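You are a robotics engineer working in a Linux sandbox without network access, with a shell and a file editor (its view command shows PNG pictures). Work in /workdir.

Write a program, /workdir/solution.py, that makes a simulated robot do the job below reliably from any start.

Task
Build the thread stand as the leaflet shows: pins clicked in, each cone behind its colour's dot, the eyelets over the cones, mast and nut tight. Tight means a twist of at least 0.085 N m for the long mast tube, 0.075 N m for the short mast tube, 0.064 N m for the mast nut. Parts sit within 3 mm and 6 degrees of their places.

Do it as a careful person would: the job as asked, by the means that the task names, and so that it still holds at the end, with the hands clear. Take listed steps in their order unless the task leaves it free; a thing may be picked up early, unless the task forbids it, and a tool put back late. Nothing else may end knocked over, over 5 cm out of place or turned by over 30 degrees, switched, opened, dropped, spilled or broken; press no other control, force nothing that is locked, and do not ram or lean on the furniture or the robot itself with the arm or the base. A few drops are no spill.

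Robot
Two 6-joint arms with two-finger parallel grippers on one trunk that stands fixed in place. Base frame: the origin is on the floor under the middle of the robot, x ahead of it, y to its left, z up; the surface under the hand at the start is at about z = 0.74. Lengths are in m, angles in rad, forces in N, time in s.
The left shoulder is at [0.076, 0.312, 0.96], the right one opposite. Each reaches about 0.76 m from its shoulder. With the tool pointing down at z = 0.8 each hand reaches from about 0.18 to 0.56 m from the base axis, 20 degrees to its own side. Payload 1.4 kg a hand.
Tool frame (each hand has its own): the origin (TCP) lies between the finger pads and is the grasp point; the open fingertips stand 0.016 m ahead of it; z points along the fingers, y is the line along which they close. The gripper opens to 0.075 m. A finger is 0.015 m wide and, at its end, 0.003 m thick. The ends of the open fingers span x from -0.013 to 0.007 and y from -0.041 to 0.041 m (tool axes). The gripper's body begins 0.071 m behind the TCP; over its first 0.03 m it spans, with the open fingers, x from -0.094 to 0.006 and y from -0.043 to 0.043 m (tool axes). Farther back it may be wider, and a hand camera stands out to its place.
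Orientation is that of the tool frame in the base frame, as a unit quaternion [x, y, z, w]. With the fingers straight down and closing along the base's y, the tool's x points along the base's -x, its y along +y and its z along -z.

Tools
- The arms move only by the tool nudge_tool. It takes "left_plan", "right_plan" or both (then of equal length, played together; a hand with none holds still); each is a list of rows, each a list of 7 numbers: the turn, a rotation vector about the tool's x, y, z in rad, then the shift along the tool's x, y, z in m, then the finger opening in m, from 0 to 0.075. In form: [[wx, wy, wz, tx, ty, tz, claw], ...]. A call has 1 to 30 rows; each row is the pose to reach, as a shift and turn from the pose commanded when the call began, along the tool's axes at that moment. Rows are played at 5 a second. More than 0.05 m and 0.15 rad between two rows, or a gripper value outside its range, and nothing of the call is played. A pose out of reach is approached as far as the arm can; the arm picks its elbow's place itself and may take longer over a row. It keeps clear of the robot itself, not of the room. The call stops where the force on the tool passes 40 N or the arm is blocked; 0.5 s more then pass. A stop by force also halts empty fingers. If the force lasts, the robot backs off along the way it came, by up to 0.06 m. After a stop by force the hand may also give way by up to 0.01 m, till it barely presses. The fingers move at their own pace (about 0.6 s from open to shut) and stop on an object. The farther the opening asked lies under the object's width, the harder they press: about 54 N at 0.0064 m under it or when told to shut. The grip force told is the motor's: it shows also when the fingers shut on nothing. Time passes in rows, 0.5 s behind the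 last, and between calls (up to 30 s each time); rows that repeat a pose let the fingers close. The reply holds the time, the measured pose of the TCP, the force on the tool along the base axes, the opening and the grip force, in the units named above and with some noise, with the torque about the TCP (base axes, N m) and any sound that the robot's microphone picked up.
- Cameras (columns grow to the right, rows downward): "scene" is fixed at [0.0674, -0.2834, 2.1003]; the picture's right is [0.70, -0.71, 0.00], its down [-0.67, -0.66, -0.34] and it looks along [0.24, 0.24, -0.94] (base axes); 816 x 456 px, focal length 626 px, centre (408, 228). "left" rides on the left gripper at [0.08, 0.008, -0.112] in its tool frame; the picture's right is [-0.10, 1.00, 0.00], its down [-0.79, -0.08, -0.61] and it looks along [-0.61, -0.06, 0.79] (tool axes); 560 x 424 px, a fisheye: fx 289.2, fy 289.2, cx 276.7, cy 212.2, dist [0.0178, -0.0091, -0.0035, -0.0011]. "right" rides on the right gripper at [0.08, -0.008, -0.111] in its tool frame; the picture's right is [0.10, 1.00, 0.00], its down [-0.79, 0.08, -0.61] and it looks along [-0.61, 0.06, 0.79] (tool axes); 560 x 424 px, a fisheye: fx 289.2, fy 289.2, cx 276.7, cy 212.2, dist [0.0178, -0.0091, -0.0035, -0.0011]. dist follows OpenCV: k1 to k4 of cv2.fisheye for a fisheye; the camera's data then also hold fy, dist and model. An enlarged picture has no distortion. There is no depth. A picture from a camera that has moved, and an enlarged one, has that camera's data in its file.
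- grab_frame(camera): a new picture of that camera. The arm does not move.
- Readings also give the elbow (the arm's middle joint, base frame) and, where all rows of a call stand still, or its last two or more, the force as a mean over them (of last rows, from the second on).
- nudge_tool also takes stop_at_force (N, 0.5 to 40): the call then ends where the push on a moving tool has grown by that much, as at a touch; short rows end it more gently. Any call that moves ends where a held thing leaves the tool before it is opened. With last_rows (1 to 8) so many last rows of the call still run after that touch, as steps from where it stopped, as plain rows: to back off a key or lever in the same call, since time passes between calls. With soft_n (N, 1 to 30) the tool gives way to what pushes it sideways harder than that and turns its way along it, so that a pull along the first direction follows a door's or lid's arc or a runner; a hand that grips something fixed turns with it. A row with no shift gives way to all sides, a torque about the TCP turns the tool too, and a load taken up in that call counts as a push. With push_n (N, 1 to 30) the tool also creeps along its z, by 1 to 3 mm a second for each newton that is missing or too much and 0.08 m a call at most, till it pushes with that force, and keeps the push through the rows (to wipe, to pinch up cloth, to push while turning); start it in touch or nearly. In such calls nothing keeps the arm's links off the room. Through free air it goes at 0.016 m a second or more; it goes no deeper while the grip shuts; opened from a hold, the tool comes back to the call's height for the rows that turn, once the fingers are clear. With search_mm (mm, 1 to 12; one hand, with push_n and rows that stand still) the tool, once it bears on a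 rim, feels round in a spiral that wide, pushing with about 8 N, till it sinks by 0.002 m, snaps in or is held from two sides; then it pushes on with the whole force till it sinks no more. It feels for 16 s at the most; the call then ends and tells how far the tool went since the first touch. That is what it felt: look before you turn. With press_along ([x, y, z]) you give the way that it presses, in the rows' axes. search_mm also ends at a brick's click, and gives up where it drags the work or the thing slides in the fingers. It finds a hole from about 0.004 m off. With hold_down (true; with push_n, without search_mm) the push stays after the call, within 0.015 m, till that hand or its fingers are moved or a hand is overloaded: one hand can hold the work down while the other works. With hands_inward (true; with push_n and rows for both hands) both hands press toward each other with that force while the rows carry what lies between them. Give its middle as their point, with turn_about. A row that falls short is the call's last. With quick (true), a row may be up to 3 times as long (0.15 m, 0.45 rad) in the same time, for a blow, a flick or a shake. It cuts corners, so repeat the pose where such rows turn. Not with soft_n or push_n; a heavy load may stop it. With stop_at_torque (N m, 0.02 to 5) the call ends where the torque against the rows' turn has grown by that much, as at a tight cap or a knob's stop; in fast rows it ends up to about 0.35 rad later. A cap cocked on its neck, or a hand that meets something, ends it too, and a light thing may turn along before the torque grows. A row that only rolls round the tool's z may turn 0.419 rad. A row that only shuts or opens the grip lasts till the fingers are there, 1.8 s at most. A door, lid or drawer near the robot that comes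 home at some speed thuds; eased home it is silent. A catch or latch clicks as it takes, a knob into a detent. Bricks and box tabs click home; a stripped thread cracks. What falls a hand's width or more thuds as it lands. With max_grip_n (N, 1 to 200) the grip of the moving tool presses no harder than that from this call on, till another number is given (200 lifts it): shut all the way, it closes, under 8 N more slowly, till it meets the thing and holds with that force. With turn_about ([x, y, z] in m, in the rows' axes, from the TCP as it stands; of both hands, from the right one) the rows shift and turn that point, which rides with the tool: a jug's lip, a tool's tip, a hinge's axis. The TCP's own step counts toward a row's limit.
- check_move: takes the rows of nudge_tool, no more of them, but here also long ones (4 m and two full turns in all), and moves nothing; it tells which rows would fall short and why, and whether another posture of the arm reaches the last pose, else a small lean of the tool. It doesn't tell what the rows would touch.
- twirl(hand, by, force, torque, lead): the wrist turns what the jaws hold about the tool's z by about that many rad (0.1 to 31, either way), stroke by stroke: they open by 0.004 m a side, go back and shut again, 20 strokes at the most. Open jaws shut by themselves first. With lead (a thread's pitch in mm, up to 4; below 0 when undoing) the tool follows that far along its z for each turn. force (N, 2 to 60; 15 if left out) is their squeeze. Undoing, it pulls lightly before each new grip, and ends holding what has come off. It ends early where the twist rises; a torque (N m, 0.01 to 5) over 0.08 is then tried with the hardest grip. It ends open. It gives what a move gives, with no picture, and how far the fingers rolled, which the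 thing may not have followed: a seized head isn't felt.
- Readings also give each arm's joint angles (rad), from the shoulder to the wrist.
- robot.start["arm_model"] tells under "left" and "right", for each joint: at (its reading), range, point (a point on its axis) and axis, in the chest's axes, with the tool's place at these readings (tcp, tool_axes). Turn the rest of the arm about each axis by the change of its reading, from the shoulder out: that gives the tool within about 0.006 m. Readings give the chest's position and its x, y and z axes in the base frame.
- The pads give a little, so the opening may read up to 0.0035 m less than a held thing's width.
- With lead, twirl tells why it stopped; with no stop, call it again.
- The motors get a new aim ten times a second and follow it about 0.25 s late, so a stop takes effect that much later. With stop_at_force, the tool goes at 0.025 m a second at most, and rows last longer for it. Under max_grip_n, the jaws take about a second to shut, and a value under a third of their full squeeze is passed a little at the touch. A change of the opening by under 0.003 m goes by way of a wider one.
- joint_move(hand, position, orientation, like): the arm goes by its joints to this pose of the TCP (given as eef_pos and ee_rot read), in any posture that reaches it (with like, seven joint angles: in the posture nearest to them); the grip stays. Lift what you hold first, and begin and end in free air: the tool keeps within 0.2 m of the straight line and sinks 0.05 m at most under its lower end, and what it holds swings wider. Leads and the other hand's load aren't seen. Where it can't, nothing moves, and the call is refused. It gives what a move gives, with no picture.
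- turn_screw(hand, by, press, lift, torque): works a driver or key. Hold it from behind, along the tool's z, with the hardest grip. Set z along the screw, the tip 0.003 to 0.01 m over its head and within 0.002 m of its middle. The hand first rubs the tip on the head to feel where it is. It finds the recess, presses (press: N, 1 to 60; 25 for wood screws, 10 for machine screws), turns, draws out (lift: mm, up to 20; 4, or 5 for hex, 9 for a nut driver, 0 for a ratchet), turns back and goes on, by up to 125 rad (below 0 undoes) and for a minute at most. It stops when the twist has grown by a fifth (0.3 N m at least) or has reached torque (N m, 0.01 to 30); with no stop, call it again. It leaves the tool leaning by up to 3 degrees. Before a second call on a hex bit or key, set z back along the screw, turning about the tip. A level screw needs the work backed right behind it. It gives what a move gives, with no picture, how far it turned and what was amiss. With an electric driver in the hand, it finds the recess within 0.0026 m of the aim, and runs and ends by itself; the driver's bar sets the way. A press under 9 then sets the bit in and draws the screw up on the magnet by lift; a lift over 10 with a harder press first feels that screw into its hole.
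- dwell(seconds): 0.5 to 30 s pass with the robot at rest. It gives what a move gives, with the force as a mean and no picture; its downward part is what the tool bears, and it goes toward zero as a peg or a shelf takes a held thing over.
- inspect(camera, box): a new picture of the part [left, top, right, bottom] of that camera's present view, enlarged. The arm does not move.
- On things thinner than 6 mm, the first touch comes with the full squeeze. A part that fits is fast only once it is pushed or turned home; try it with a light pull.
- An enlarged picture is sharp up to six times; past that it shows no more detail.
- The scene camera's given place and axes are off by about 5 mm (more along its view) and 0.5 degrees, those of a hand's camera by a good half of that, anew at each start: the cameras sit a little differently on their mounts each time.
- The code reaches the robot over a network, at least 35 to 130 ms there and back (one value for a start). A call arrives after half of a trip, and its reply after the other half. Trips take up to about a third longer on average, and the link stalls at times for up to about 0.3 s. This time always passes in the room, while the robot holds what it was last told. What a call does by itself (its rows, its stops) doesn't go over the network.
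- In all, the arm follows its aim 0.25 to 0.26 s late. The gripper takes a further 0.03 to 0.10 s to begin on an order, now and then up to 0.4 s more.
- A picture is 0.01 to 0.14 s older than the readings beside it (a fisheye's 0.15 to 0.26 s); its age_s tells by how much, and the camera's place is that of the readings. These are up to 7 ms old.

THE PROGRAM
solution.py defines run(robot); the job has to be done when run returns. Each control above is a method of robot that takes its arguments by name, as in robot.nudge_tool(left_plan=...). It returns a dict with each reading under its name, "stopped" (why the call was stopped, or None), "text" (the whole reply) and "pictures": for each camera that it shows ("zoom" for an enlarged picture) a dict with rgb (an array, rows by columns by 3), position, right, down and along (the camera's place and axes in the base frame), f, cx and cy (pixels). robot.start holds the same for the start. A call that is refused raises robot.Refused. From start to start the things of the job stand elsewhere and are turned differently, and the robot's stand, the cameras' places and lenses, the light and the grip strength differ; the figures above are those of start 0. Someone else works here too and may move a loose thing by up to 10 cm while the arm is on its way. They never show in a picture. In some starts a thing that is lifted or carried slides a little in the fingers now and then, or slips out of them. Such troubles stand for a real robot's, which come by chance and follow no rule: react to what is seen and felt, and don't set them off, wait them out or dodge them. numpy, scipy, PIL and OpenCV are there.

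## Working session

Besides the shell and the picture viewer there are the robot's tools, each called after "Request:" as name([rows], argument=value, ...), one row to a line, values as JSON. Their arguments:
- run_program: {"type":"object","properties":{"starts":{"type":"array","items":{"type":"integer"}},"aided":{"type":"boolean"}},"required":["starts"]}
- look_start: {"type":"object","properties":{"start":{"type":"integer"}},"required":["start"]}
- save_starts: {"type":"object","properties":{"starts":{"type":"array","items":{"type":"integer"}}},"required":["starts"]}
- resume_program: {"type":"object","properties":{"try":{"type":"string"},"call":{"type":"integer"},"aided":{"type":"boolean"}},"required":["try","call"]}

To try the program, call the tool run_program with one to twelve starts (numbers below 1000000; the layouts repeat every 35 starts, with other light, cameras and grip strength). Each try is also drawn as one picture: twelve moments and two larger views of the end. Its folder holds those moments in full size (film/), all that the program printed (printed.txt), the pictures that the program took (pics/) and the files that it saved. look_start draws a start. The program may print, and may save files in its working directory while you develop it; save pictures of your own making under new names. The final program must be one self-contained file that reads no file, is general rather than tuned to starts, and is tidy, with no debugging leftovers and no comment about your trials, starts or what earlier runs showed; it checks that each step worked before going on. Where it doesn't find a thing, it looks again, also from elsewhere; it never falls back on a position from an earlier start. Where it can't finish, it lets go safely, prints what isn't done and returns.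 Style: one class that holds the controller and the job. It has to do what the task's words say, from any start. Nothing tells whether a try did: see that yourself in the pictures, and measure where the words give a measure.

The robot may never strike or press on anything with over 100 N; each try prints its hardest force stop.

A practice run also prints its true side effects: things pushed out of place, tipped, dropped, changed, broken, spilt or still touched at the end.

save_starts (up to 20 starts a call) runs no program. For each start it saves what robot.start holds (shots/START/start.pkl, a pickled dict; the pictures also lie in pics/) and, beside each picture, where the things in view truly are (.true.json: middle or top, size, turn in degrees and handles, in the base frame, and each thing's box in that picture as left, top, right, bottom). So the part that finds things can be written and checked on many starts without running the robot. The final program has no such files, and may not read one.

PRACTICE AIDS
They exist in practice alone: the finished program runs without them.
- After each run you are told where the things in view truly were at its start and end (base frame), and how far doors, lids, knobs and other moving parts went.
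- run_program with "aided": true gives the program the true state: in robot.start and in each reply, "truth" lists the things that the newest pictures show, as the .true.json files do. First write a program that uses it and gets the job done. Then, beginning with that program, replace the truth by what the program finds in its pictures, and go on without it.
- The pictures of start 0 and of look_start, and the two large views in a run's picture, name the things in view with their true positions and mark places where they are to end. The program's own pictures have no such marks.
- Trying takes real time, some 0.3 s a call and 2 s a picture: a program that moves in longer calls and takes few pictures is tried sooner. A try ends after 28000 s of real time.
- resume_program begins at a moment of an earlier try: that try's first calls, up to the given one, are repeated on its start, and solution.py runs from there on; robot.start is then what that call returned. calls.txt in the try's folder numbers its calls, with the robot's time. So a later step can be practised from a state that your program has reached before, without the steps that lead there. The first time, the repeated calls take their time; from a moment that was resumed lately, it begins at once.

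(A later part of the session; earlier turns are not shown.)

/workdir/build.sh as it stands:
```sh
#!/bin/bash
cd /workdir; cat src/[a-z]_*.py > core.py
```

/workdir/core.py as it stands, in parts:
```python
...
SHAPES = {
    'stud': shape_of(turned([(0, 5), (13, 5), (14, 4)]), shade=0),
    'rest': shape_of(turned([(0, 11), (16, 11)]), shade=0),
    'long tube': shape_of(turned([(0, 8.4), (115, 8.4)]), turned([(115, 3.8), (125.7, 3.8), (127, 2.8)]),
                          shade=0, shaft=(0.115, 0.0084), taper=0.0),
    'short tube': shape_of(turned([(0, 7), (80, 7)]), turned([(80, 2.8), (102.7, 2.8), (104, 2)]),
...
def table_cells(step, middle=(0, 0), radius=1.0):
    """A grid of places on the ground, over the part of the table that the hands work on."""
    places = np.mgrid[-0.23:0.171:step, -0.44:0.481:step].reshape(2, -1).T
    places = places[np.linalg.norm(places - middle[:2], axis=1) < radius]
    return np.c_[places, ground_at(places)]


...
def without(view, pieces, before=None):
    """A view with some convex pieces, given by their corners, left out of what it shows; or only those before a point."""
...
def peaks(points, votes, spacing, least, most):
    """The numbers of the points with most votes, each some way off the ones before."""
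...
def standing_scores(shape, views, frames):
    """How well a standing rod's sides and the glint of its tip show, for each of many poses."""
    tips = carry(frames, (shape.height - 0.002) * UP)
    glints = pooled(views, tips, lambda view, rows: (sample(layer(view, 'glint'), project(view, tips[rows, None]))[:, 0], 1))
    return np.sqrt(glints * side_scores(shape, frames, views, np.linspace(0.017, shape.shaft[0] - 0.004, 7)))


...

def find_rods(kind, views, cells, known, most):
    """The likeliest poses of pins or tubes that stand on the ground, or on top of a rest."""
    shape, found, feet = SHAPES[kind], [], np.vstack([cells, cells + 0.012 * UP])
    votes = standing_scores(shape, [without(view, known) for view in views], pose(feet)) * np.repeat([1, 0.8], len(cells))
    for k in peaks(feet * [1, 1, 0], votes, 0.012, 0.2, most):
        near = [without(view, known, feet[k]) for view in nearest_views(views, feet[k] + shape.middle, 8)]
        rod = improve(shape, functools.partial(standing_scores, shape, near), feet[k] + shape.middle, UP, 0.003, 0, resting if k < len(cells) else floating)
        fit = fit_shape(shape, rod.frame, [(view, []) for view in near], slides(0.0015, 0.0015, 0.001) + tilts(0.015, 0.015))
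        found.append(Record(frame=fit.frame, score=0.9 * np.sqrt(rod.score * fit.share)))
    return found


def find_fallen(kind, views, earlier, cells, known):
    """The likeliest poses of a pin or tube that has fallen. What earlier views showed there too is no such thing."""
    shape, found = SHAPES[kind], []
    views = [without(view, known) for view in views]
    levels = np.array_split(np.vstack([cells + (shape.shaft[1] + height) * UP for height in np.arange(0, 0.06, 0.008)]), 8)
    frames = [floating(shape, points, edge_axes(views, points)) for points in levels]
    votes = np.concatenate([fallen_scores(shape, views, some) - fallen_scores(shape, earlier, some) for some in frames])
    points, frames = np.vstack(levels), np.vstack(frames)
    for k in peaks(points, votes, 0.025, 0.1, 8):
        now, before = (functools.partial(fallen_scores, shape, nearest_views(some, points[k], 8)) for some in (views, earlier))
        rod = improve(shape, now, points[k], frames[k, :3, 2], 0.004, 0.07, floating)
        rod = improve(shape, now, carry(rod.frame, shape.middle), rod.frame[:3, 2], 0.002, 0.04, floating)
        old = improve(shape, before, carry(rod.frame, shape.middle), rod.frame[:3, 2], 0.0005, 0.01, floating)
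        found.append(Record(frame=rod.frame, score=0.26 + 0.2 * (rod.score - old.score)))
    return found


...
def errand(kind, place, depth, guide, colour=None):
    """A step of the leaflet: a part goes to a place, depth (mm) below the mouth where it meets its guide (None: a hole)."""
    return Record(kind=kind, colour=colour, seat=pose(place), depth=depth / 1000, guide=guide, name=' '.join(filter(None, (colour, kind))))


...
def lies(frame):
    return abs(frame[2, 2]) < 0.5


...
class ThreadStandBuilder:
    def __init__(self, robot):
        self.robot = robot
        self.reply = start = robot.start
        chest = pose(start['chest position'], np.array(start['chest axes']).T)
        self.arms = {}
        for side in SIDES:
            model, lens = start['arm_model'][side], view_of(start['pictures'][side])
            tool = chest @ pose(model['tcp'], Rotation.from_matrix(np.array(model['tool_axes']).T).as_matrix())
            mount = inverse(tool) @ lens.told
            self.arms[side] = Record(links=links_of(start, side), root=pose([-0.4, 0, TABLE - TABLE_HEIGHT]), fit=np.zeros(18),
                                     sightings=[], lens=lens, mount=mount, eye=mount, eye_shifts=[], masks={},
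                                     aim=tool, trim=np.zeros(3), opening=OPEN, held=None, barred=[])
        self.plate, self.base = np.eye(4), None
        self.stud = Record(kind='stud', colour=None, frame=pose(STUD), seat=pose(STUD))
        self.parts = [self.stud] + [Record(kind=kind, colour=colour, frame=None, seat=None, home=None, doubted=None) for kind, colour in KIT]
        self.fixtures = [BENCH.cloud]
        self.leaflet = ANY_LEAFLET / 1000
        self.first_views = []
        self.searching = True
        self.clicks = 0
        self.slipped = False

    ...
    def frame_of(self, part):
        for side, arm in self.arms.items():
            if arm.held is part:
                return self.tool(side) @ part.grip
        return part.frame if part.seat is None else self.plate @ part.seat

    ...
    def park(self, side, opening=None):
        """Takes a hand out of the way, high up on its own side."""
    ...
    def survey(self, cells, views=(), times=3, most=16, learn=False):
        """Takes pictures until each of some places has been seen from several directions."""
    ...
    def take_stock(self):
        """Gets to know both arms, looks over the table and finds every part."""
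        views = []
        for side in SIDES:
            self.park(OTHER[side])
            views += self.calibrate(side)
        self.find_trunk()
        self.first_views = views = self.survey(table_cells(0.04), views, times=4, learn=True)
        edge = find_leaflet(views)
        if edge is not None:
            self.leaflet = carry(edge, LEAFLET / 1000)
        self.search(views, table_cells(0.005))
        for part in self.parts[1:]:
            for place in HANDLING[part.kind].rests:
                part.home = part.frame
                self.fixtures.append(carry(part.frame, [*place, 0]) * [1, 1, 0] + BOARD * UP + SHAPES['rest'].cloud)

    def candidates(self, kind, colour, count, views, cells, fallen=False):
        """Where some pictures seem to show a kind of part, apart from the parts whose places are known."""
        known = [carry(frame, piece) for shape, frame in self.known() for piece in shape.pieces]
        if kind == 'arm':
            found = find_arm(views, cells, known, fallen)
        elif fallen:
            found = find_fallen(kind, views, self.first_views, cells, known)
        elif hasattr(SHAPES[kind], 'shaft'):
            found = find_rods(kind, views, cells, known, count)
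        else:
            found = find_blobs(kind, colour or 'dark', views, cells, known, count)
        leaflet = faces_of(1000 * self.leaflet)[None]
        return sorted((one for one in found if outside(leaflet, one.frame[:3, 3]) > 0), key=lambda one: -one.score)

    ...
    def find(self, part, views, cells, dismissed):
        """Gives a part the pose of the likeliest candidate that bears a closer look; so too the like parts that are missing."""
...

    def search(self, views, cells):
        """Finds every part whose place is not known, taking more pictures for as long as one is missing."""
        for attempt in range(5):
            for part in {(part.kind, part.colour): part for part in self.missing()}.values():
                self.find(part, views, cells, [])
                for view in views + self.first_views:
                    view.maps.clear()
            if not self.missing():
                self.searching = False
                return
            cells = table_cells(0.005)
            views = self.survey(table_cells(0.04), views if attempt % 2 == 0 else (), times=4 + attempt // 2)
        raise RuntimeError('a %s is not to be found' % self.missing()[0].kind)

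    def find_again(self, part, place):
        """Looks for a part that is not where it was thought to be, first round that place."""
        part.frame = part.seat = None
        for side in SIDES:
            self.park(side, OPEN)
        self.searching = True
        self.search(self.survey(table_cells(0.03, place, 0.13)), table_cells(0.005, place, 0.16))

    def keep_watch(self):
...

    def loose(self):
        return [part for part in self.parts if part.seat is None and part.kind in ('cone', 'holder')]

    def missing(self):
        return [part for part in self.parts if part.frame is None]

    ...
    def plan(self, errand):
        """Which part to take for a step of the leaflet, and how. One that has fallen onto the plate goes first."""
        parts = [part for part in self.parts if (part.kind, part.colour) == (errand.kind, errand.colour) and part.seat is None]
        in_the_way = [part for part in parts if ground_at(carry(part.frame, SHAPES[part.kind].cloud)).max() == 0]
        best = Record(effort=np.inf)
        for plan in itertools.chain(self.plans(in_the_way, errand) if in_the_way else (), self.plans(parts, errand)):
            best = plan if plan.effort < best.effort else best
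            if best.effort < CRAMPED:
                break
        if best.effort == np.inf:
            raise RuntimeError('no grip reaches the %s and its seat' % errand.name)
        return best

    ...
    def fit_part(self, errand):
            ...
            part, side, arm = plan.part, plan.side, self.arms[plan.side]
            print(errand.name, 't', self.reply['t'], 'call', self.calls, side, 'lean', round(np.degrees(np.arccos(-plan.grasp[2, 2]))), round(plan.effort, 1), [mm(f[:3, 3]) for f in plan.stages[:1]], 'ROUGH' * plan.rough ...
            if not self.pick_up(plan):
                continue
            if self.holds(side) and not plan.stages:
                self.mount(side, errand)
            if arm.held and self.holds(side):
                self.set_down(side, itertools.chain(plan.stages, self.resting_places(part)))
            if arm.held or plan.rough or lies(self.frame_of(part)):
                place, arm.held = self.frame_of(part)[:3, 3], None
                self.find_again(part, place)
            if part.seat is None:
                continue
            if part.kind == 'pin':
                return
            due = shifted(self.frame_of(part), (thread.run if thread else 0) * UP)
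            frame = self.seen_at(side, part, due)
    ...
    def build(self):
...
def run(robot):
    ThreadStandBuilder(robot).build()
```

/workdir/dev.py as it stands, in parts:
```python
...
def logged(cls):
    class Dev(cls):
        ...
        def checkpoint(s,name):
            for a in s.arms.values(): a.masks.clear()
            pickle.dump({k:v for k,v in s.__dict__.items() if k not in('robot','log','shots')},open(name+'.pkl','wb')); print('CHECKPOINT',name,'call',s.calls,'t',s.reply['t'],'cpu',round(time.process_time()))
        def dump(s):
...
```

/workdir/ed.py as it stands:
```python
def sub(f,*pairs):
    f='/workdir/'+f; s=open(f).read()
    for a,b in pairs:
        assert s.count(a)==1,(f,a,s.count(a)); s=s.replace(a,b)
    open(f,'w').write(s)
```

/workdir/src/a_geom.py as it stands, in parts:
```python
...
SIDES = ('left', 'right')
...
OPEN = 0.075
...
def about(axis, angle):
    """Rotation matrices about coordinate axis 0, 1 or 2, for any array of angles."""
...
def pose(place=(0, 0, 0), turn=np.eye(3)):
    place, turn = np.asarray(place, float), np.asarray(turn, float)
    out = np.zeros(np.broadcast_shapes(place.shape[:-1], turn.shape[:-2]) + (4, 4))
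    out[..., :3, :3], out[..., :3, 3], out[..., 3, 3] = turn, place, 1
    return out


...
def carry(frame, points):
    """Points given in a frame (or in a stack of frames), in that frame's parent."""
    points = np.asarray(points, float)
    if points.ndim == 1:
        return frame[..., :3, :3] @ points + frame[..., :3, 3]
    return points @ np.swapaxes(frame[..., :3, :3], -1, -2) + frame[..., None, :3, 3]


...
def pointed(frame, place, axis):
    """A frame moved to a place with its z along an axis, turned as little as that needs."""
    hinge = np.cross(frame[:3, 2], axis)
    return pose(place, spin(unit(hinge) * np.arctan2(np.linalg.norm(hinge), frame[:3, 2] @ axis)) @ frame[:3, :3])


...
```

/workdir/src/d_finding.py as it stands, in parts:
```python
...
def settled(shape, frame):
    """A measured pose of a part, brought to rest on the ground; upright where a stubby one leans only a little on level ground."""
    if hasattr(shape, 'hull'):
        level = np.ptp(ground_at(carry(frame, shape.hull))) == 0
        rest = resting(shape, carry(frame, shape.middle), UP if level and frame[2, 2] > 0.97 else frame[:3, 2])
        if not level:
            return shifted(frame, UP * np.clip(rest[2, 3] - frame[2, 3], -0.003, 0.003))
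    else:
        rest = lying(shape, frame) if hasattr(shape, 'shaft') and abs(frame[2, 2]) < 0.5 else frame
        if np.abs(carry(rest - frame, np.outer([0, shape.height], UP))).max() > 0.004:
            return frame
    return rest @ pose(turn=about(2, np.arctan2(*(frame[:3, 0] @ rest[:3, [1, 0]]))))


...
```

```bash
cd /workdir; cat > /tmp/e8.py <<'E'
import sys; sys.path.append('/workdir')
from ed import sub
sub('src/d_finding.py',
('''def find_rods(kind, views, cells, known, most):
    """The likeliest poses of pins or tubes that stand on the ground, or on top of a rest."""
''','''def find_rods(kind, views, earlier, cells, known, most):
    """The likeliest poses of pins or tubes that stand on the ground, or on top of a rest, where earlier views showed nothing like them."""
'''),
('''    votes = standing_scores(shape, [without(view, known) for view in views], pose(feet)) * np.repeat([1, 0.8], len(cells))
    for k in peaks(feet * [1, 1, 0], votes, 0.012, 0.2, most):
''','''    votes = standing_scores(shape, [without(view, known) for view in views], pose(feet)) - standing_scores(shape, earlier, pose(feet))
    for k in peaks(feet * [1, 1, 0], votes * np.repeat([1, 0.8], len(cells)), 0.012, 0.2, most):
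'''))
sub('src/m_class.py',
('''        if kind == 'arm':
            found = find_arm''','''        homes = [carry(part.home, piece) for part in self.parts if part.kind == kind and part.home is not None for piece in SHAPES[kind].pieces]
        earlier = [without(view, homes) for view in self.first_views if homes]
        if kind == 'arm':
            found = find_arm'''),
("find_fallen(kind, views, self.first_views, cells, known)","find_fallen(kind, views, earlier, cells, known)"),
("find_rods(kind, views, cells, known, count)","find_rods(kind, views, earlier, cells, known, count)"),
("home=None, doubted=None)","home=None, doubted=None, lost_at=None)"),
('''    def search(self, views, cells):
        """Finds every part whose place is not known, taking more pictures for as long as one is missing."""
        for attempt in range(5):
            for part in {(part.kind, part.colour): part for part in self.missing()}.values():
                self.find(part, views, cells, [])
                for view in views + self.first_views:
                    view.maps.clear()
            if not self.missing():
                self.searching = False
                return
            cells = table_cells(0.005)
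            views = self.survey(table_cells(0.04), views if attempt % 2 == 0 else (), times=4 + attempt // 2)
        raise RuntimeError('a %s is not to be found' % self.missing()[0].kind)

    def find_again(self, part, place):
        """Looks for a part that is not where it was thought to be, first round that place."""
        part.frame = part.seat = None
        for side in SIDES:
            self.park(side, OPEN)
        self.searching = True
        self.search(self.survey(table_cells(0.03, place, 0.13)), table_cells(0.005, place, 0.16))
''','''    def search(self, views, cells, attempts):
        """Looks for every part whose place is not known: in some views first, then in more of the whole table."""
        for attempt in range(attempts):
            if attempt and self.missing():
                cells = table_cells(0.005)
                views = self.survey(table_cells(0.04), views if attempt % 2 else (), times=4 + attempt // 3)
            for part in {(part.kind, part.colour): part for part in self.missing()}.values():
                self.find(part, views, cells, [])
                for view in views + self.first_views:
                    view.maps.clear()
        self.searching = False

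    def find_again(self, part, place):
        """Looks for a part that is not where it was thought to be, first round that place."""
        part.frame, part.seat, part.lost_at = None, None, place
        for side in SIDES:
            self.park(side, OPEN)
        self.searching = True
        self.search(self.survey(table_cells(0.03, place, 0.13), times=4), table_cells(0.005, place, 0.16), 2)
'''),
('''        self.search(views, table_cells(0.005))
''','''        self.search(views, table_cells(0.005), 5)
        if self.missing():
            raise RuntimeError('a %s is not to be found' % self.missing()[0].kind)
'''),
("if part.seat is None and part.kind in ('cone', 'holder')]","if part.kind in ('cone', 'holder') and part.seat is None and part.frame is not None]"),
('''    def loose(self):''','''    def at_hand(self, errand):
        """The parts that can serve for a step of the leaflet. While there are none, those that got lost are looked for again."""
        parts = [part for part in self.parts if (part.kind, part.colour) == (errand.kind, errand.colour) and part.seat is None]
        for _ in range(3):
            if all(part.frame is None for part in parts):
                self.find_again(parts[0], parts[0].lost_at)
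        if all(part.frame is None for part in parts):
            raise RuntimeError('the %s is not to be found' % errand.name)
        return [part for part in parts if part.frame is not None]

    def loose(self):'''))
sub('src/n_plan.py',("        parts = [part for part in self.parts if (part.kind, part.colour) == (errand.kind, errand.colour) and part.seat is None]\n","        parts = self.at_hand(errand)\n"))
sub('src/o_job.py',("            if arm.held or plan.rough or lies(self.frame_of(part)):","            if arm.held or plan.rough or lies(self.frame_of(part)):"))
sub('dev.py',("if k not in('robot','log','shots')}","if k not in('robot','log','shots','travel','first_views')}"))
E
python /tmp/e8.py; cat > release.py <<'E'
import re,subprocess,ast,collections
subprocess.run('./build.sh')
s=''.join(l for l in open('core.py') if '#DBG' not in l)
open('final.py','w').write(s)
tree=ast.parse(s); names=collections.Counter(re.findall(r'[A-Za-z_]\w*',s))
defs=[n.name for n in ast.walk(tree) if isinstance(n,(ast.FunctionDef,ast.ClassDef))]+[t.id for n in ast.walk(tree) if isinstance(n,ast.Assign) for x in n.targets for t in ast.walk(x) if isinstance(t,ast.Name)]
defs+=[a.asname or a.name for n in tree.body if isinstance(n,(ast.Import,ast.ImportFrom)) for a in n.names]
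print('unused',sorted({d for d in defs if names[d]<2}),'lines',s.count('\n'),'longest',max(map(len,s.split('\n'))))
E
python release.py; cat src/a_geom.py src/b_marks.py
```

```text
unused ['__init__'] lines 2251 longest 167
"""Builds the thread stand with two soft arms and their hand cameras.

Everything is worked out in the frame of the stand's base plate: the origin is the middle of
the row of holes, on the plate's top; x points away from the dots and z up.
"""
import functools
import itertools
from types import SimpleNamespace as Record

import cv2
import numpy as np
from scipy.optimize import least_squares
from scipy.ndimage import gaussian_filter1d, maximum_filter1d
from scipy.spatial import ConvexHull
from scipy.spatial.distance import cdist
from scipy.spatial.transform import Rotation

SIDES = ('left', 'right')
OTHER = {'left': 'right', 'right': 'left'}
SIGN = {'left': 1, 'right': -1}
UP = np.array([0.0, 0.0, 1.0])
DEG = np.pi / 180
OPEN = 0.075
WRIST_MOTOR = np.array([-0.062, 0.0, -0.008])


# ---------------------------------------------------------------- poses

def unit(v):
    v = np.asarray(v, float)
    return v / (np.linalg.norm(v, axis=-1, keepdims=True) + 1e-12)


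def spin(vector):
    return Rotation.from_rotvec(vector).as_matrix()


def spin_of(matrix):
    return Rotation.from_matrix(matrix).as_rotvec()


def about(axis, angle):
    """Rotation matrices about coordinate axis 0, 1 or 2, for any array of angles."""
    angle = np.asarray(angle, float)
    i, j = (axis + 1) % 3, (axis + 2) % 3
    out = np.zeros(angle.shape + (3, 3))
    out[..., axis, axis] = 1
    out[..., i, i] = out[..., j, j] = np.cos(angle)
    out[..., j, i] = np.sin(angle)
    out[..., i, j] = -out[..., j, i]
    return out


def pose(place=(0, 0, 0), turn=np.eye(3)):
    place, turn = np.asarray(place, float), np.asarray(turn, float)
    out = np.zeros(np.broadcast_shapes(place.shape[:-1], turn.shape[:-2]) + (4, 4))
    out[..., :3, :3], out[..., :3, 3], out[..., 3, 3] = turn, place, 1
    return out


def inverse(frame):
    turn = np.swapaxes(frame[..., :3, :3], -1, -2)
    return pose(-(turn @ frame[..., :3, 3:])[..., 0], turn)


def carry(frame, points):
    """Points given in a frame (or in a stack of frames), in that frame's parent."""
    points = np.asarray(points, float)
    if points.ndim == 1:
        return frame[..., :3, :3] @ points + frame[..., :3, 3]
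    return points @ np.swapaxes(frame[..., :3, :3], -1, -2) + frame[..., None, :3, 3]


def shifted(frame, by):
    return pose(frame[..., :3, 3] + by, frame[..., :3, :3])


def swung(frame, centre, angle):
    """A frame turned about the vertical through a point."""
    turn = about(2, angle)
    return pose(centre - turn @ centre, turn) @ frame


def pointed(frame, place, axis):
    """A frame moved to a place with its z along an axis, turned as little as that needs."""
    hinge = np.cross(frame[:3, 2], axis)
    return pose(place, spin(unit(hinge) * np.arctan2(np.linalg.norm(hinge), frame[:3, 2] @ axis)) @ frame[:3, :3])


def leaning(heading, lean):
    """Tool orientation: fingers down, then leaned toward a heading; they close level."""
    return about(2, heading) @ about(1, np.pi - np.asarray(lean))


def apart(a, b):
    """Distance and angle between two poses."""
    return (np.linalg.norm(a[..., :3, 3] - b[..., :3, 3], axis=-1),
            np.linalg.norm(spin_of(np.swapaxes(a[..., :3, :3], -1, -2) @ b[..., :3, :3]), axis=-1))


def between(a, b, shares):
    shares = np.asarray(shares, float)[:, None]
    turn = spin_of(b[:3, :3] @ a[:3, :3].T)
    return pose(a[:3, 3] + shares * (b[:3, 3] - a[:3, 3]), spin(shares * turn) @ a[:3, :3])


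# ---------------------------------------------------------------- the arm's links

def links_of(start, side):
    """Link lengths and joint limits, from the arm model put into its zero posture."""
    model, joints = start['arm_model'][side], [0, 1, 3, 4, 5, 6]
    at, limits, points, axes = (np.array(model[k], float)[joints] for k in ('at', 'range', 'point', 'axis'))
    zero = np.array([0, 0, 0, 0, np.pi / 2, 0])
    frame, where, ways = pose(start['chest position'], np.array(start['chest axes']).T), [], []
    for point, axis, angle in zip(points, unit(axes), zero - at):
        where.append(carry(frame, point))
        ways.append(frame[:3, :3] @ axis)
        turn = spin(axis * angle)
        frame = frame @ pose(point - turn @ point, turn)
    signs = np.sign([way[k] for way, k in zip(ways, (2, 1, 1, 1, 0, 2))])
    wrist = np.array([where[5][0], where[5][1], where[4][2]])
    flat = np.array([1, 0, 1])
    return Record(foot=np.array([*where[0][:2], where[1][2]]), shoulder=where[1][0] - where[0][0],
                  upper=(where[2] - where[1]) * flat, fore=(where[3] - where[2]) * flat,
                  neck=(wrist - where[3]) * flat, hand=carry(frame, model['tcp']) - wrist,
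                  limits=np.sort((limits - zero[:, None]) * signs[:, None], axis=1))


def forward(links, q, joints=False):
    """Tool poses for joint angles; with joints, also shoulder, elbow, both wrist points and the motor that juts out there."""
    q = np.asarray(q, float)
    plane, pitch = about(2, q[..., 0]), np.cumsum(q[..., 1:4], axis=-1)
    chain = [links.foot + plane[..., 0] * links.shoulder]
    for k, link in enumerate((links.upper, links.fore, links.neck)):
        turn = plane @ about(1, pitch[..., k])
        chain.append(chain[-1] + turn @ link)
    motor, turn = chain[-1] + turn @ WRIST_MOTOR, turn @ about(0, q[..., 4]) @ about(2, q[..., 5])
    tool = pose(chain[-1] + turn @ links.hand, turn)
    return (tool, np.stack([*chain, motor], axis=-2)) if joints else tool


def backward(links, tool):
    """Joint angles for tool poses, and the room left to the nearest limit (negative: out of reach)."""
    wrist = tool[..., :3, 3] - tool[..., :3, :3] @ links.hand - links.foot
    heading = np.arctan2(wrist[..., 1], wrist[..., 0])
    local = about(2, -heading) @ tool[..., :3, :3]
    pitch = np.arctan2(local[..., 0, 2], local[..., 2, 2]) % (2 * np.pi)
    wag = np.arcsin(np.clip(-local[..., 1, 2], -1, 1))
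    roll = np.arctan2(local[..., 1, 0], local[..., 1, 1])
    neck = about(1, pitch) @ links.neck
    out = np.hypot(wrist[..., 0], wrist[..., 1]) - links.shoulder - neck[..., 0]
    rise = wrist[..., 2] - neck[..., 2]
    a, b, span = np.linalg.norm(links.upper), np.linalg.norm(links.fore), np.hypot(out, rise)
    bend = np.arccos(np.clip((span ** 2 - a * a - b * b) / (2 * a * b), -1, 1))
    lift = np.arctan2(out, rise) - np.arctan2(b * np.sin(bend), a + b * np.cos(bend))
    upper, fore = (np.arctan2(link[0], link[2]) for link in (links.upper, links.fore))
    shoulder, elbow = lift - upper, bend - fore + upper
    q = np.stack([heading, shoulder, elbow, pitch - shoulder - elbow, wag, roll], axis=-1)
    room = np.minimum(q - links.limits[:, 0], links.limits[:, 1] - q).min(axis=-1)
    room = np.minimum(room, np.where(span < a + b, bend - 0.25, -0.25 + 5 * (a + b - span)))
    return q, np.minimum(room, 3 * (np.hypot(wrist[..., 0], wrist[..., 1]) - 0.1))


# ---------------------------------------------------------------- cameras

def to_pixels(view, local):
    """Pixels of points given in the camera's own axes."""
    if view.bend is None:
        return local[..., :2] / np.maximum(local[..., 2:], 1e-4) * view.f + view.centre
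    off = np.hypot(local[..., 0], local[..., 1]) + 1e-12
    angle = np.minimum(np.arctan2(off, local[..., 2]), 1.45)
    return local[..., :2] * (angle * np.polyval(view.bend, angle ** 2) / off * view.f)[..., None] + view.centre


def project(view, points):
    return to_pixels(view, (np.asarray(points) - view.pose[:3, 3]) @ view.pose[:3, :3])


def local_rays(view, pixels):
    flat = (np.asarray(pixels, float) - view.centre) / view.f
    if view.bend is None:
        return unit(np.concatenate([flat, np.ones_like(flat[..., :1])], axis=-1))
    off = angle = np.linalg.norm(flat, axis=-1, keepdims=True) + 1e-12
    for _ in range(6):
        angle = off / np.polyval(view.bend, angle ** 2)
    return np.concatenate([flat * np.sin(angle) / off, np.cos(angle)], axis=-1)


def rays(view, pixels):
    return local_rays(view, pixels) @ view.pose[:3, :3].T


def on_level(view, pixels, height):
    way = rays(view, pixels)
    return view.pose[:3, 3] + way * (height - view.pose[2, 3]) / np.minimum(way[..., 2:], -1e-3)


def in_picture(view, pixels, margin=3):
    size = np.array(view.rgb.shape[1::-1])
    inside = ((pixels > margin) & (pixels < size - 1 - margin)).all(axis=-1)
    return inside if view.bend is None else inside & (np.linalg.norm(pixels - view.centre, axis=-1) < view.f - margin)


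def sample(image, pixels):
    """An image's values at a two-dimensional array of pixels."""
    pixels = np.asarray(pixels, np.float32)
    if pixels.size == 0:
        return np.zeros(pixels.shape[:2] + image.shape[2:], np.float32)
    return np.float32(cv2.remap(image, pixels[..., 0], pixels[..., 1], cv2.INTER_LINEAR, borderMode=cv2.BORDER_REPLICATE))


def view_of(picture):
    axes = np.array([picture['right'], picture['down'], picture['along']], float).T
    bend = np.r_[np.asarray(picture['dist'])[::-1], 1] if picture.get('model') == 'fisheye' else None
    return Record(rgb=np.array(picture['rgb'], np.uint8), f=float(picture['f']), bend=bend, maps={}, reach=0.5,
                  centre=np.array([picture['cx'], picture['cy']], float) - 0.5,
                  told=pose(picture['position'], Rotation.from_matrix(axes).as_matrix()))
def mm(v): return np.round(np.asarray(v) * 1000, 1)  #DBG


# ---------------------------------------------------------------- the base plate's marks

COLOURS = ('yellow', 'green', 'red', 'blue')
HOLES = np.array([[0.0, 0.065 * k, 0.0] for k in (1.5, 0.5, -0.5, -1.5)])
MARKS = np.vstack([HOLES + [-0.036, 0, 0.0003], HOLES - 0.0003 * UP])
MARK_KINDS = COLOURS + ('hole',) * 4
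MARK_RADII = (0.006,) * 4 + (0.004,) * 4


def colour_name(share):
    """Names a spot by its red, green and blue as shares of the white around it."""
    red, green, blue = share
    if max(share) - min(share) < 0.1:
        return 'hole'
    if red > max(0.7, blue + 0.2) and green > blue + 0.15:
        return 'yellow'
    if red > max(green + 0.1, blue):
        return 'red'
    if blue > max(green, red + 0.1):
        return 'blue'
    return 'green' if green > red else 'hole'


def spots(rgb, size):
    """Spots up to size pixels wide on plain white: middle, colour name, area and roundness."""
    rgb = np.float32(rgb)
    pale = cv2.GaussianBlur(rgb.min(axis=2), (0, 0), 0.6)
    ground = cv2.morphologyEx(pale, cv2.MORPH_CLOSE, np.ones((size, size), np.uint8))
    count, labels, boxes, _ = cv2.connectedComponentsWithStats(((pale < 0.72 * ground) & (ground > 70)).astype(np.uint8))
    found = []
    for label, (x, y, w, h, area) in enumerate(boxes[1:count], 1):
        rim = 4 + min(w, h) // 9
        if area < max(4, 0.4 * w * h) or min(x, y, pale.shape[1] - x - w, pale.shape[0] - y - h) < rim:
            continue
        window = np.s_[y - rim:y + h + rim, x - rim:x + w + rim]
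        inside, patch = labels[window] == label, rgb[window]
        away = cv2.distanceTransform((~inside).astype(np.uint8), cv2.DIST_L2, 3)
        ring = patch[(away > rim / 2 - 0.1) & (away < rim - 0.5)]
        white = np.median(ring, axis=0)
        if white.min() < max(70, 0.7 * white.max()) or np.percentile(ring.min(axis=1), 10) < 0.8 * white.min():
            continue
        dark = np.maximum(1 - (patch / white).min(axis=2), 1e-3)
        core = inside & (dark >= np.percentile(dark[inside], 50))
        weight = np.clip((dark / np.median(dark[core]) - 0.2) / 0.6, 0, 1) * (away < rim / 2)
        grid = np.mgrid[window][::-1].reshape(2, -1)
        widths = np.linalg.eigvalsh(np.cov(grid, aweights=weight.ravel()))
        found.append(Record(at=grid @ weight.ravel() / weight.sum(), area=weight.sum(),
                            kind=colour_name(np.median(patch[core] / white, axis=0)),
                            round=np.sqrt(max(widths[0], 0) / widths[1])))
    return found


def plate_in(view, height):
    """The plate's pose in a view's frame, from the pattern of its marks alone; None if not there."""
    found = spots(view.rgb, 41)
    if len(found) < 6:
        return None
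    places = on_level(view, np.array([s.at for s in found]), height)[:, :2] @ [1, 1j]
    marks, alike = MARKS[:, :2] @ [1, 1j], np.array([[s.kind == kind for s in found] for kind in MARK_KINDS])
    best, answer = 4.5, None
    for a, b in itertools.combinations(range(4), 2):
        for i, j in itertools.product(np.flatnonzero(alike[a]), np.flatnonzero(alike[b])):
            scale = (places[j] - places[i]) / (marks[b] - marks[a])
            origin = places[i] - scale * marks[a]
            miss = (np.abs((origin + scale * marks)[:, None] - places) + ~alike).min(axis=1)
            score = np.clip(1.2 - miss / 0.012, 0, 1).sum()
            if 0.8 < abs(scale) < 1.25 and score > best:
                best, answer = score, pose([origin.real, origin.imag, height], about(2, np.angle(scale)))
    return answer


def match_marks(view):
    """Pairs marks with spots where the camera's pose may be off by several degrees."""
    found = spots(view.rgb, 41)
    if len(found) < 5:
        return [], None
    pixels = np.array([s.at for s in found])
    seen, due = rays(view, pixels), unit(MARKS - view.pose[:3, 3])
    alike = np.array([[s.kind == kind for s in found] for kind in MARK_KINDS])
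    best, answer = 3.5, ([], None)
    for (a, i), (b, j) in itertools.combinations(np.argwhere(alike & (due @ seen.T > np.cos(0.15))), 2):
        if a == b or i == j:
            continue
        turn = Rotation.align_vectors(due[[a, b]], seen[[i, j]])[0]
        miss = np.linalg.norm(due[:, None] - turn.apply(seen), axis=2) + ~alike
        score = np.clip(1 - miss.min(axis=1) / 0.04, 0, 1).sum()
        if score > best and turn.magnitude() < 0.16:
            hits = np.flatnonzero(miss.min(axis=1) < 0.03)
            best, answer = score, (list(hits), pixels[miss[hits].argmin(axis=1)])
    return answer


def measure_marks(view, wanted):
    """The pixels of those wanted marks that show whole near where they are due."""
    step, half = 0.0004, 60
    grid = np.pad((np.mgrid[:2 * half + 1, :2 * half + 1][::-1].transpose(1, 2, 0) - half) * step, ((0, 0), (0, 0), (0, 1)))
    hits, pixels = [], []
    for k in wanted:
        sight = MARKS[k] - view.pose[:3, 3]
        size = 2 * MARK_RADII[k] * view.f * -sight[2] / (sight @ sight)
        if size < 2.5 or not in_picture(view, project(view, MARKS[k] + grid[45:76:30, 45:76:30])).all():
            continue
        for spot in spots(sample(view.rgb, project(view, MARKS[k] + grid)), 51):
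            off = np.r_[(spot.at - half) * step, 0]
            share = spot.area * step ** 2 / (np.pi * MARK_RADII[k] ** 2)
            if spot.kind == MARK_KINDS[k] and 0.75 < share < 1.4 and spot.round > 0.8 and np.linalg.norm(off) < 0.015:
                hits.append(k)
                pixels.append(project(view, MARKS[k] + off))
    return hits, np.array(pixels)
```

```bash
cd /workdir; sed -n 140,310p src/c_shapes.py
```

```text
    """The fingers and the gripper's body in the tool's frame, as solids and as their corners."""
    return gripper_at(int(round(gap * 1000)))


def blocked(solids, eye, points, swell, through=1.0):
    """Which solids stand between the eye and each point (through above 1: also behind it)."""
    start = solids[..., :3] @ eye + solids[..., 3] - swell
    rate = np.einsum('skd,nd->nsk', solids[..., :3], points - eye)
    cross = -start / np.where(np.abs(rate) < 1e-9, 1e-9, rate)
    enter = np.where(rate <= -1e-9, cross, 0).max(axis=2)
    return enter < np.minimum(np.where(rate > -1e-9, cross, through).min(axis=2), through)


def unhidden(lens, camera, solids):
    """A mask of the pixels that see past some solids."""
    height, width = lens.rgb.shape[:2]
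    pixels = np.mgrid[1.5:height:4, 1.5:width:4][::-1].transpose(1, 2, 0)
    hidden = blocked(solids, camera[:3, 3], carry(camera, local_rays(lens, pixels.reshape(-1, 2))), 0.003).any(axis=1)
    mask = in_picture(lens, pixels, 5) & ~hidden.reshape(pixels.shape[:2])
    return cv2.resize(np.float32(mask), (width, height), interpolation=cv2.INTER_NEAREST)


# ---------------------------------------------------------------- fitting outlines to pictures

def outline(shape, frame, view, screens):
    """A shape's outline where the view shows it: points, pixels, and the outward direction there."""
    eye = carry(inverse(frame), view.pose[:3, 3])
    sight = eye - shape.points
    keep = np.flatnonzero(((sight * shape.faces[0]).sum(axis=1) > 0) != ((sight * shape.faces[1]).sum(axis=1) > 0))
    own = blocked(shape.solids, eye, shape.points[keep], 0.0003, 3.0)
    own[np.arange(len(keep)), shape.piece[keep]] = False
    keep = keep[~own.any(axis=1)]
    points = carry(frame, shape.points[keep])
    pixels = project(view, points)
    along = project(view, points + 0.001 * shape.along[keep] @ frame[:3, :3].T) - pixels
    outward = project(view, points + 0.001 * (shape.faces[0] + shape.faces[1])[keep] @ frame[:3, :3].T) - pixels
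    normals = unit(along[:, ::-1] * [1, -1])
    normals *= np.sign((normals * outward).sum(axis=1, keepdims=True))
    scale = view.f / np.linalg.norm(sight[keep], axis=1)
    weights = np.minimum(np.linalg.norm(along, axis=1) * shape.lengths[keep] * 1000 / np.maximum(3, 0.002 * scale), 1)
    shown = in_picture(view, pixels, 6) & ((points - view.pose[:3, 3]) @ view.pose[:3, 2] > 0.02)
    if hasattr(view, 'free'):
        shown &= sample(view.free, pixels[None])[0] > 0.99
    if len(screens) and shown.any():
        shown[shown] = ~blocked(screens, view.pose[:3, 3], points[shown], 0.0012, 0.985).any(axis=1)
    return Record(points=points[shown], pixels=pixels[shown], normals=normals[shown], weights=weights[shown], scale=scale[shown])


def edge_strength(view, pixels, normals, reach, shade):
    """How much of an edge lies at each half pixel along the normals, from 0 to 1.
    With shade 1 only edges that grow brighter or greener outward count, as round something grey on the board."""
    offsets = np.arange(-2 * reach - 2, 2 * reach + 3) / 2
    line = pixels[:, None] + normals[:, None] * offsets[:, None]
    side = normals[:, None, ::-1] * [1, -1]
    strip = np.log(sum(sample(view.rgb, line + k * side) for k in (-1, 0, 1)) / 3 + 25)
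    slope = gaussian_filter1d(strip, 1.6 if view.bend is not None else 2.4, axis=1, order=1, mode='nearest')[:, 2:-2] * 2
    size = np.sqrt((slope ** 2).mean(axis=2) + 3 * slope.var(axis=2))
    if shade:
        greener = 4 * np.maximum(slope @ [-0.5, 1, -0.5], 0)
        size = np.hypot(size, greener) * (slope.mean(axis=2) + greener > 0)
    ridge = np.maximum(size - gaussian_filter1d(size, 3, axis=1, mode='nearest'), 0)
    return ridge / (0.008 + cv2.dilate(ridge, np.ones((1, 9), np.uint8))) * np.tanh(size / (0.12 if shade else 0.05)) ** 0.5


def best_shift(strength, slopes, weights, search):
    """The parameters (in units of their spreads) that lay most outline points on edges.
    slopes tells by how many pixels each of them moves each point along its normal."""
    rows, half = np.arange(len(strength)), strength.shape[1] // 2
    offsets = (np.arange(strength.shape[1]) - half) / 2
    count, starts = slopes.shape[1], np.zeros((1, slopes.shape[1]))
    if search:
        spread = np.linalg.norm(slopes, axis=1).mean()
        wide = cv2.dilate(strength, np.ones((1, 2 * int(1 + spread / 4) + 1), np.uint8))
        tries = np.random.default_rng(0).normal(size=(3000, count)) * np.linspace(0.2, 1.3, 3000)[:, None]
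        cells = np.clip(np.rint(2 * tries @ slopes.T).astype(int) + half, 0, 2 * half)
        order = np.argsort(0.5 * (tries ** 2).sum(axis=1) - wide[rows, cells] @ weights)
        for shift in tries[order[:60]]:
            if len(starts) < 7 and np.abs((starts - shift) @ slopes.T).mean(axis=1).min() > 1 + spread / 6:
                starts = np.vstack([starts, shift])
    best = None
    for shift in starts:
        for width in (3, 2, 1.5, 1, 1, 0.8, 0.8) if search else (1.5, 1, 1, 0.8, 0.8, 0.8):
            due = slopes @ shift
            pull = strength * np.exp(-0.5 * ((offsets - due[:, None]) / width) ** 2)
            mass = pull.sum(axis=1) + 1e-9
            trust = weights * mass / (mass + 0.7)
            grip = slopes.T @ (slopes * trust[:, None]) / width ** 2 + np.eye(count)
            target = due + 1.4 * (pull @ offsets / mass - due)
            shift = np.linalg.solve(grip, slopes.T @ (trust * target) / width ** 2)
        hits = (strength * (np.abs(offsets - (slopes @ shift)[:, None]) < 0.8)).max(axis=1)
        score = hits @ weights - 0.5 * shift @ shift
        if best is None or score > best.score:
            best = Record(shift=shift, score=score, share=hits @ weights / weights.sum(), grip=grip)
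    return best


def fit_outline(shape, frame, sights, moves):
    moves = np.array(moves, float)
    best = Record(frame=frame, share=0.0, seen=0.0, score=0.0)
    for search in (True, False):
        middle, parts = carry(frame, shape.middle), []
        for view, screens in sights:
            line = outline(shape, frame, view, screens)
            if line.weights.sum() > 3:
                moved = line.points + 0.01 * (moves[:, None, :3] + np.cross(moves[:, None, 3:], line.points - middle))
                line.slopes = (100 * (project(view, moved) - line.pixels) * line.normals).sum(axis=2).T
                parts.append((view, line))
        if not parts:
            return best
        slopes = np.vstack([np.c_[line.slopes, np.outer(line.scale * (0.0005 if shape.shade else 0.0002), np.eye(len(parts))[k])]
                            for k, (_, line) in enumerate(parts)])
        reach = int(np.clip(2.5 * np.linalg.norm(slopes, axis=1).max(), 6, 70)) if search else 6
        strength = np.vstack([edge_strength(view, line.pixels, line.normals, reach, shape.shade) for view, line in parts])
        weights = np.concatenate([line.weights for _, line in parts])
        best = best_shift(strength, slopes, weights, search)
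        step = best.shift[:len(moves)] @ moves
        frame = pose(middle + step[:3], spin(step[3:])) @ pose(-middle) @ frame
        best.frame, best.seen = frame, weights.sum()
    return best


def fit_shape(shape, frame, sights, moves):
    """Fits a shape's pose to views. sights holds (view, solids that may hide it); moves holds the ways
    the pose may be off, each a shift and a turn about the shape's middle of a likely size.
    Gives the pose, the share of the outline that lies on edges, and how much outline was seen."""
    if not hasattr(shape, 'finned'):
        return fit_outline(shape, frame, sights, moves)
    fit = max((fit_outline(shape, frame @ pose(turn=about(2, angle)), sights, [*moves, [0, 0, 0, *0.06 * frame[:3, 2]]])
               for angle in np.arange(5) * 9 * DEG), key=lambda one: one.score)
    fit.frame = pointed(frame, fit.frame[:3, 3], fit.frame[:3, 2])
    return fit


def fit_either(shape, frame, sights, usual, wide):
    """Fits a shape's pose within the usual moves, unless it fits clearly better within wider ones."""
    fits = [fit_shape(shape, frame, sights, moves) for moves in (usual, wide)]
    return fits[int(fits[1].share > fits[0].share + 0.1)]


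def redirected(view, seen, due):
    """A view turned a little, so that what it shows at one point comes to lie at another."""
    eye = view.pose[:3, 3]
    return Record(**{**vars(view), 'pose': pose(eye, spin(np.cross(unit(seen - eye), unit(due - eye))) @ view.pose[:3, :3])})


def fit_views(shape, frame, sights, moves):
    """Fits a shape's pose to views that need not quite agree: they are first turned to meet at its middle."""
    fits, middle = [fit_shape(shape, frame, [sight], moves) for sight in sights], carry(frame, shape.middle)
    if len(fits) < 2:
        return fits[0] if fits else Record(frame=frame, share=0.0, seen=0.0)
    seen = np.array([carry(fit.frame, shape.middle) for fit in fits])
    ways = unit(seen - [view.pose[:3, 3] for view, _ in sights])
    grips = np.array([(np.eye(3) - np.outer(way, way)) * fit.share ** 3 for way, fit in zip(ways, fits)])
    step = np.linalg.solve(grips.sum(axis=0) + 0.005 * np.eye(3), np.einsum('nij,nj->i', grips, seen - middle))
    sights = [(redirected(view, point, middle + step), screens) for (view, screens), point in zip(sights, seen)]
    return fit_shape(shape, shifted(frame, step), sights, np.array(moves) * [0.3, 0.3, 0.3, 1, 1, 1])


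def slides(*sizes):
    return [[*np.eye(3)[k] * size, 0, 0, 0] for k, size in enumerate(sizes) if size]


def tilts(*sizes):
    return [[0, 0, 0, *np.eye(3)[k] * size] for k, size in enumerate(sizes) if size]
```

```bash
cd /workdir; python - <<'E'
from ed import sub
sub('src/d_finding.py',("    return rest @ pose(turn=about(2, np.arctan2(*(frame[:3, 0] @ rest[:3, [1, 0]]))))","    return pointed(frame, rest[:3, 3], rest[:3, 2])"))
sub('src/a_geom.py',("from scipy.optimize import least_squares\nfrom scipy.ndimage import gaussian_filter1d, maximum_filter1d\n","from scipy.ndimage import gaussian_filter1d, maximum_filter1d\nfrom scipy.optimize import least_squares\n"))
E
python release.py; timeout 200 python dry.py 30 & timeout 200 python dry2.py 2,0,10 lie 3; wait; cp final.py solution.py
```

```text
unused ['__init__'] lines 2251 longest 167
0 29 pin [28. 79.  6.] [ 0.85 -0.52 -0.04] ok ['left lean 112 11.0', 'left lean 45 1.3'] ['stage:pin', 'again'] 7s
1 16 long tube [  56. -225.   -9.] [-0.89  0.46  0.  ] ok ['right lean 90 12.7', 'right lean 75 4.1'] ['stage:long tube', 'again'] 4s
2 29 blue cone [ -41. -177.   23.] [-0.13 -0.99 -0.1 ] ok ['right lean 112 7.3', 'right lean 75 3.1'] ['stage:blue cone', 'again'] 1s
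3 of 3
30 cpu 14 t 1207 calls 730 pics 73 [] []
```

Request:
run_program(starts=[457,464,471,478])

```text
start 457: the program ran to its end; ended at 1752 s after 1031 calls; force stops 0; side effects: none; picture: runs/032_start457/film.png
truly, at the start (base frame, m): cone holder middle [0.399, 0.019, 0.768], turned 16.0 degrees; cone holder middle [0.295, 0.128, 0.757], turned -2.0 degrees; cone holder middle [0.549, 0.21, 0.762], turned -19.0 degrees; cone holder middle [0.353, 0.125, 0.768], turned 24.0 degrees; overlock cone middle [0.45, -0.395, 0.801], turned -90.0 degrees; overlock cone middle [0.365, -0.31, 0.801], turned -90.0 degrees; overlock cone middle [0.365, -0.395, 0.801], turned -90.0 degrees; overlock cone middle [0.45, -0.31, 0.801], turned -90.0 degrees; thread guide arm middle [0.387, -0.13, 0.766], turned -90.0 degrees; spool pin middle [0.51, 0.05, 0.801], turned -90.0 degrees; spool pin middle [0.51, 0.098, 0.801], turned -90.0 degrees; spool pin middle [0.56, 0.074, 0.801], turned -90.0 degrees; spool pin middle [0.56, 0.122, 0.801], turned -90.0 degrees; long mast tube middle [0.55, -0.31, 0.814], turned -90.0 degrees; short mast tube middle [0.55, -0.38, 0.803], turned -90.0 degrees; mast nut middle [0.58, 0.15, 0.758], turned -90.0 degrees
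truly, at the end (base frame, m): cone holder middle [0.503, -0.032, 0.789], turned 2.0 degrees; overlock cone middle [0.503, -0.031, 0.819], turned -90.0 degrees; overlock cone middle [0.504, -0.098, 0.819], turned -101.0 degrees; overlock cone middle [0.504, -0.162, 0.819], turned -70.0 degrees; overlock cone middle [0.504, -0.227, 0.819], turned -91.0 degrees; thread guide arm middle [0.526, -0.13, 0.971], turned -91.0 degrees; spool pin middle [0.503, -0.032, 0.807], turned -100.0 degrees; long mast tube middle [0.547, -0.13, 0.833], turned -75.0 degrees; short mast tube middle [0.547, -0.13, 0.936], turned -71.0 degrees; mast nut middle [0.547, -0.13, 0.985], turned -171.0 degrees; thread stand job board middle [0.465, -0.13, 0.752], turned -90.0 degrees; thread stand base middle [0.509, -0.13, 0.767], turned -90.0 degrees

start 464: the program ran to its end; ended at 1717 s after 1079 calls; force stops 0; side effects: none; picture: runs/032_start464/film.png
truly, at the start (base frame, m): cone holder middle [0.628, 0.432, 0.757], turned 60.0 degrees; cone holder middle [0.297, 0.077, 0.762], turned 91.0 degrees; cone holder middle [0.496, 0.386, 0.768], turned -164.0 degrees; cone holder middle [0.604, 0.193, 0.768], turned -180.0 degrees; overlock cone middle [0.45, -0.195, 0.801], turned -90.0 degrees; overlock cone middle [0.365, -0.11, 0.801], turned -90.0 degrees; overlock cone middle [0.365, -0.195, 0.801], turned -90.0 degrees; overlock cone middle [0.45, -0.11, 0.801], turned -90.0 degrees; thread guide arm middle [0.387, 0.07, 0.766], turned -90.0 degrees; spool pin middle [0.51, 0.25, 0.801], turned -90.0 degrees; spool pin middle [0.51, 0.298, 0.801], turned -90.0 degrees; spool pin middle [0.56, 0.274, 0.801], turned -90.0 degrees; spool pin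 middle [0.56, 0.322, 0.801], turned -90.0 degrees; long mast tube middle [0.55, -0.11, 0.814], turned -90.0 degrees; short mast tube middle [0.55, -0.18, 0.803], turned -90.0 degrees; mast nut middle [0.58, 0.35, 0.758], turned -90.0 degrees
truly, at the end (base frame, m): overlock cone middle [0.502, 0.167, 0.819], turned -99.0 degrees; overlock cone middle [0.505, 0.104, 0.819], turned -73.0 degrees; overlock cone middle [0.503, 0.039, 0.819], turned -110.0 degrees; overlock cone middle [0.504, -0.026, 0.819], turned -110.0 degrees; thread guide arm middle [0.527, 0.07, 0.971], turned -89.0 degrees; long mast tube middle [0.547, 0.071, 0.833], turned -114.0 degrees; short mast tube middle [0.547, 0.071, 0.936], turned -147.0 degrees; mast nut middle [0.547, 0.071, 0.985], turned 71.0 degrees

start 471: the program ran to its end; ended at 1840 s after 1091 calls; force stops 0; side effects: none; picture: runs/032_start471/film.png
truly, at the start (base frame, m): cone holder middle [0.275, 0.293, 0.768], turned -96.0 degrees; cone holder middle [0.353, 0.337, 0.768], turned -66.0 degrees; cone holder middle [0.194, 0.047, 0.762], turned -53.0 degrees; cone holder middle [0.196, 0.116, 0.762], turned -85.0 degrees; overlock cone middle [0.365, -0.236, 0.801], turned -36.0 degrees; overlock cone middle [0.265, -0.16, 0.801], turned -90.0 degrees; overlock cone middle [0.265, -0.245, 0.801], turned -90.0 degrees; overlock cone middle [0.35, -0.16, 0.801], turned -90.0 degrees; thread guide arm middle [0.287, 0.02, 0.766], turned -90.0 degrees; spool pin middle [0.41, 0.2, 0.801], turned -90.0 degrees; spool pin middle [0.41, 0.248, 0.801], turned -90.0 degrees; spool pin middle [0.46, 0.224, 0.801], turned -90.0 degrees; spool pin middle [0.46, 0.272, 0.801], turned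 -90.0 degrees; long mast tube middle [0.45, -0.16, 0.814], turned -90.0 degrees; short mast tube middle [0.45, -0.23, 0.803], turned -90.0 degrees; mast nut middle [0.48, 0.3, 0.758], turned -90.0 degrees
truly, at the end (base frame, m): overlock cone middle [0.404, 0.115, 0.819], turned -143.0 degrees; overlock cone middle [0.405, 0.052, 0.819], turned -71.0 degrees; overlock cone middle [0.404, -0.012, 0.819], turned -110.0 degrees; overlock cone middle [0.404, -0.077, 0.819], turned -90.0 degrees; thread guide arm middle [0.428, 0.02, 0.971], turned -90.0 degrees; long mast tube middle [0.448, 0.02, 0.833], turned -90.0 degrees; short mast tube middle [0.448, 0.02, 0.936], turned -51.0 degrees; mast nut middle [0.448, 0.02, 0.985], turned 57.0 degrees

start 478: the program ran to its end; ended at 1633 s after 982 calls; force stops 0; side effects: none; picture: runs/032_start478/film.png
truly, at the start (base frame, m): cone holder middle [0.281, 0.232, 0.768], turned -123.0 degrees; cone holder middle [0.366, 0.252, 0.768], turned -167.0 degrees; cone holder middle [0.577, 0.266, 0.757], turned 169.0 degrees; cone holder middle [0.247, 0.366, 0.757], turned -130.0 degrees; overlock cone middle [0.35, -0.245, 0.801], turned -90.0 degrees; overlock cone middle [0.265, -0.16, 0.801], turned -90.0 degrees; overlock cone middle [0.251, -0.241, 0.801], turned -99.0 degrees; overlock cone middle [0.35, -0.16, 0.801], turned -90.0 degrees; thread guide arm middle [0.287, 0.02, 0.766], turned -90.0 degrees; spool pin middle [0.41, 0.2, 0.801], turned -90.0 degrees; spool pin middle [0.41, 0.248, 0.801], turned -90.0 degrees; spool pin middle [0.46, 0.224, 0.801], turned -90.0 degrees; spool pin middle [0.46, 0.272, 0.801], turned -90.0 degrees; long mast tube middle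 [0.45, -0.16, 0.814], turned -90.0 degrees; short mast tube middle [0.45, -0.23, 0.803], turned -90.0 degrees; mast nut middle [0.48, 0.3, 0.758], turned -90.0 degrees
truly, at the end (base frame, m): overlock cone middle [0.404, 0.117, 0.819], turned -101.0 degrees; overlock cone middle [0.404, 0.051, 0.819], turned -71.0 degrees; overlock cone middle [0.405, -0.011, 0.819], turned -119.0 degrees; overlock cone middle [0.404, -0.077, 0.819], turned -90.0 degrees; thread guide arm middle [0.428, 0.019, 0.971], turned -90.0 degrees; long mast tube middle [0.448, 0.019, 0.833], turned -90.0 degrees; short mast tube middle [0.448, 0.019, 0.936], turned -80.0 degrees; mast nut middle [0.448, 0.019, 0.985], turned 48.0 degrees
```

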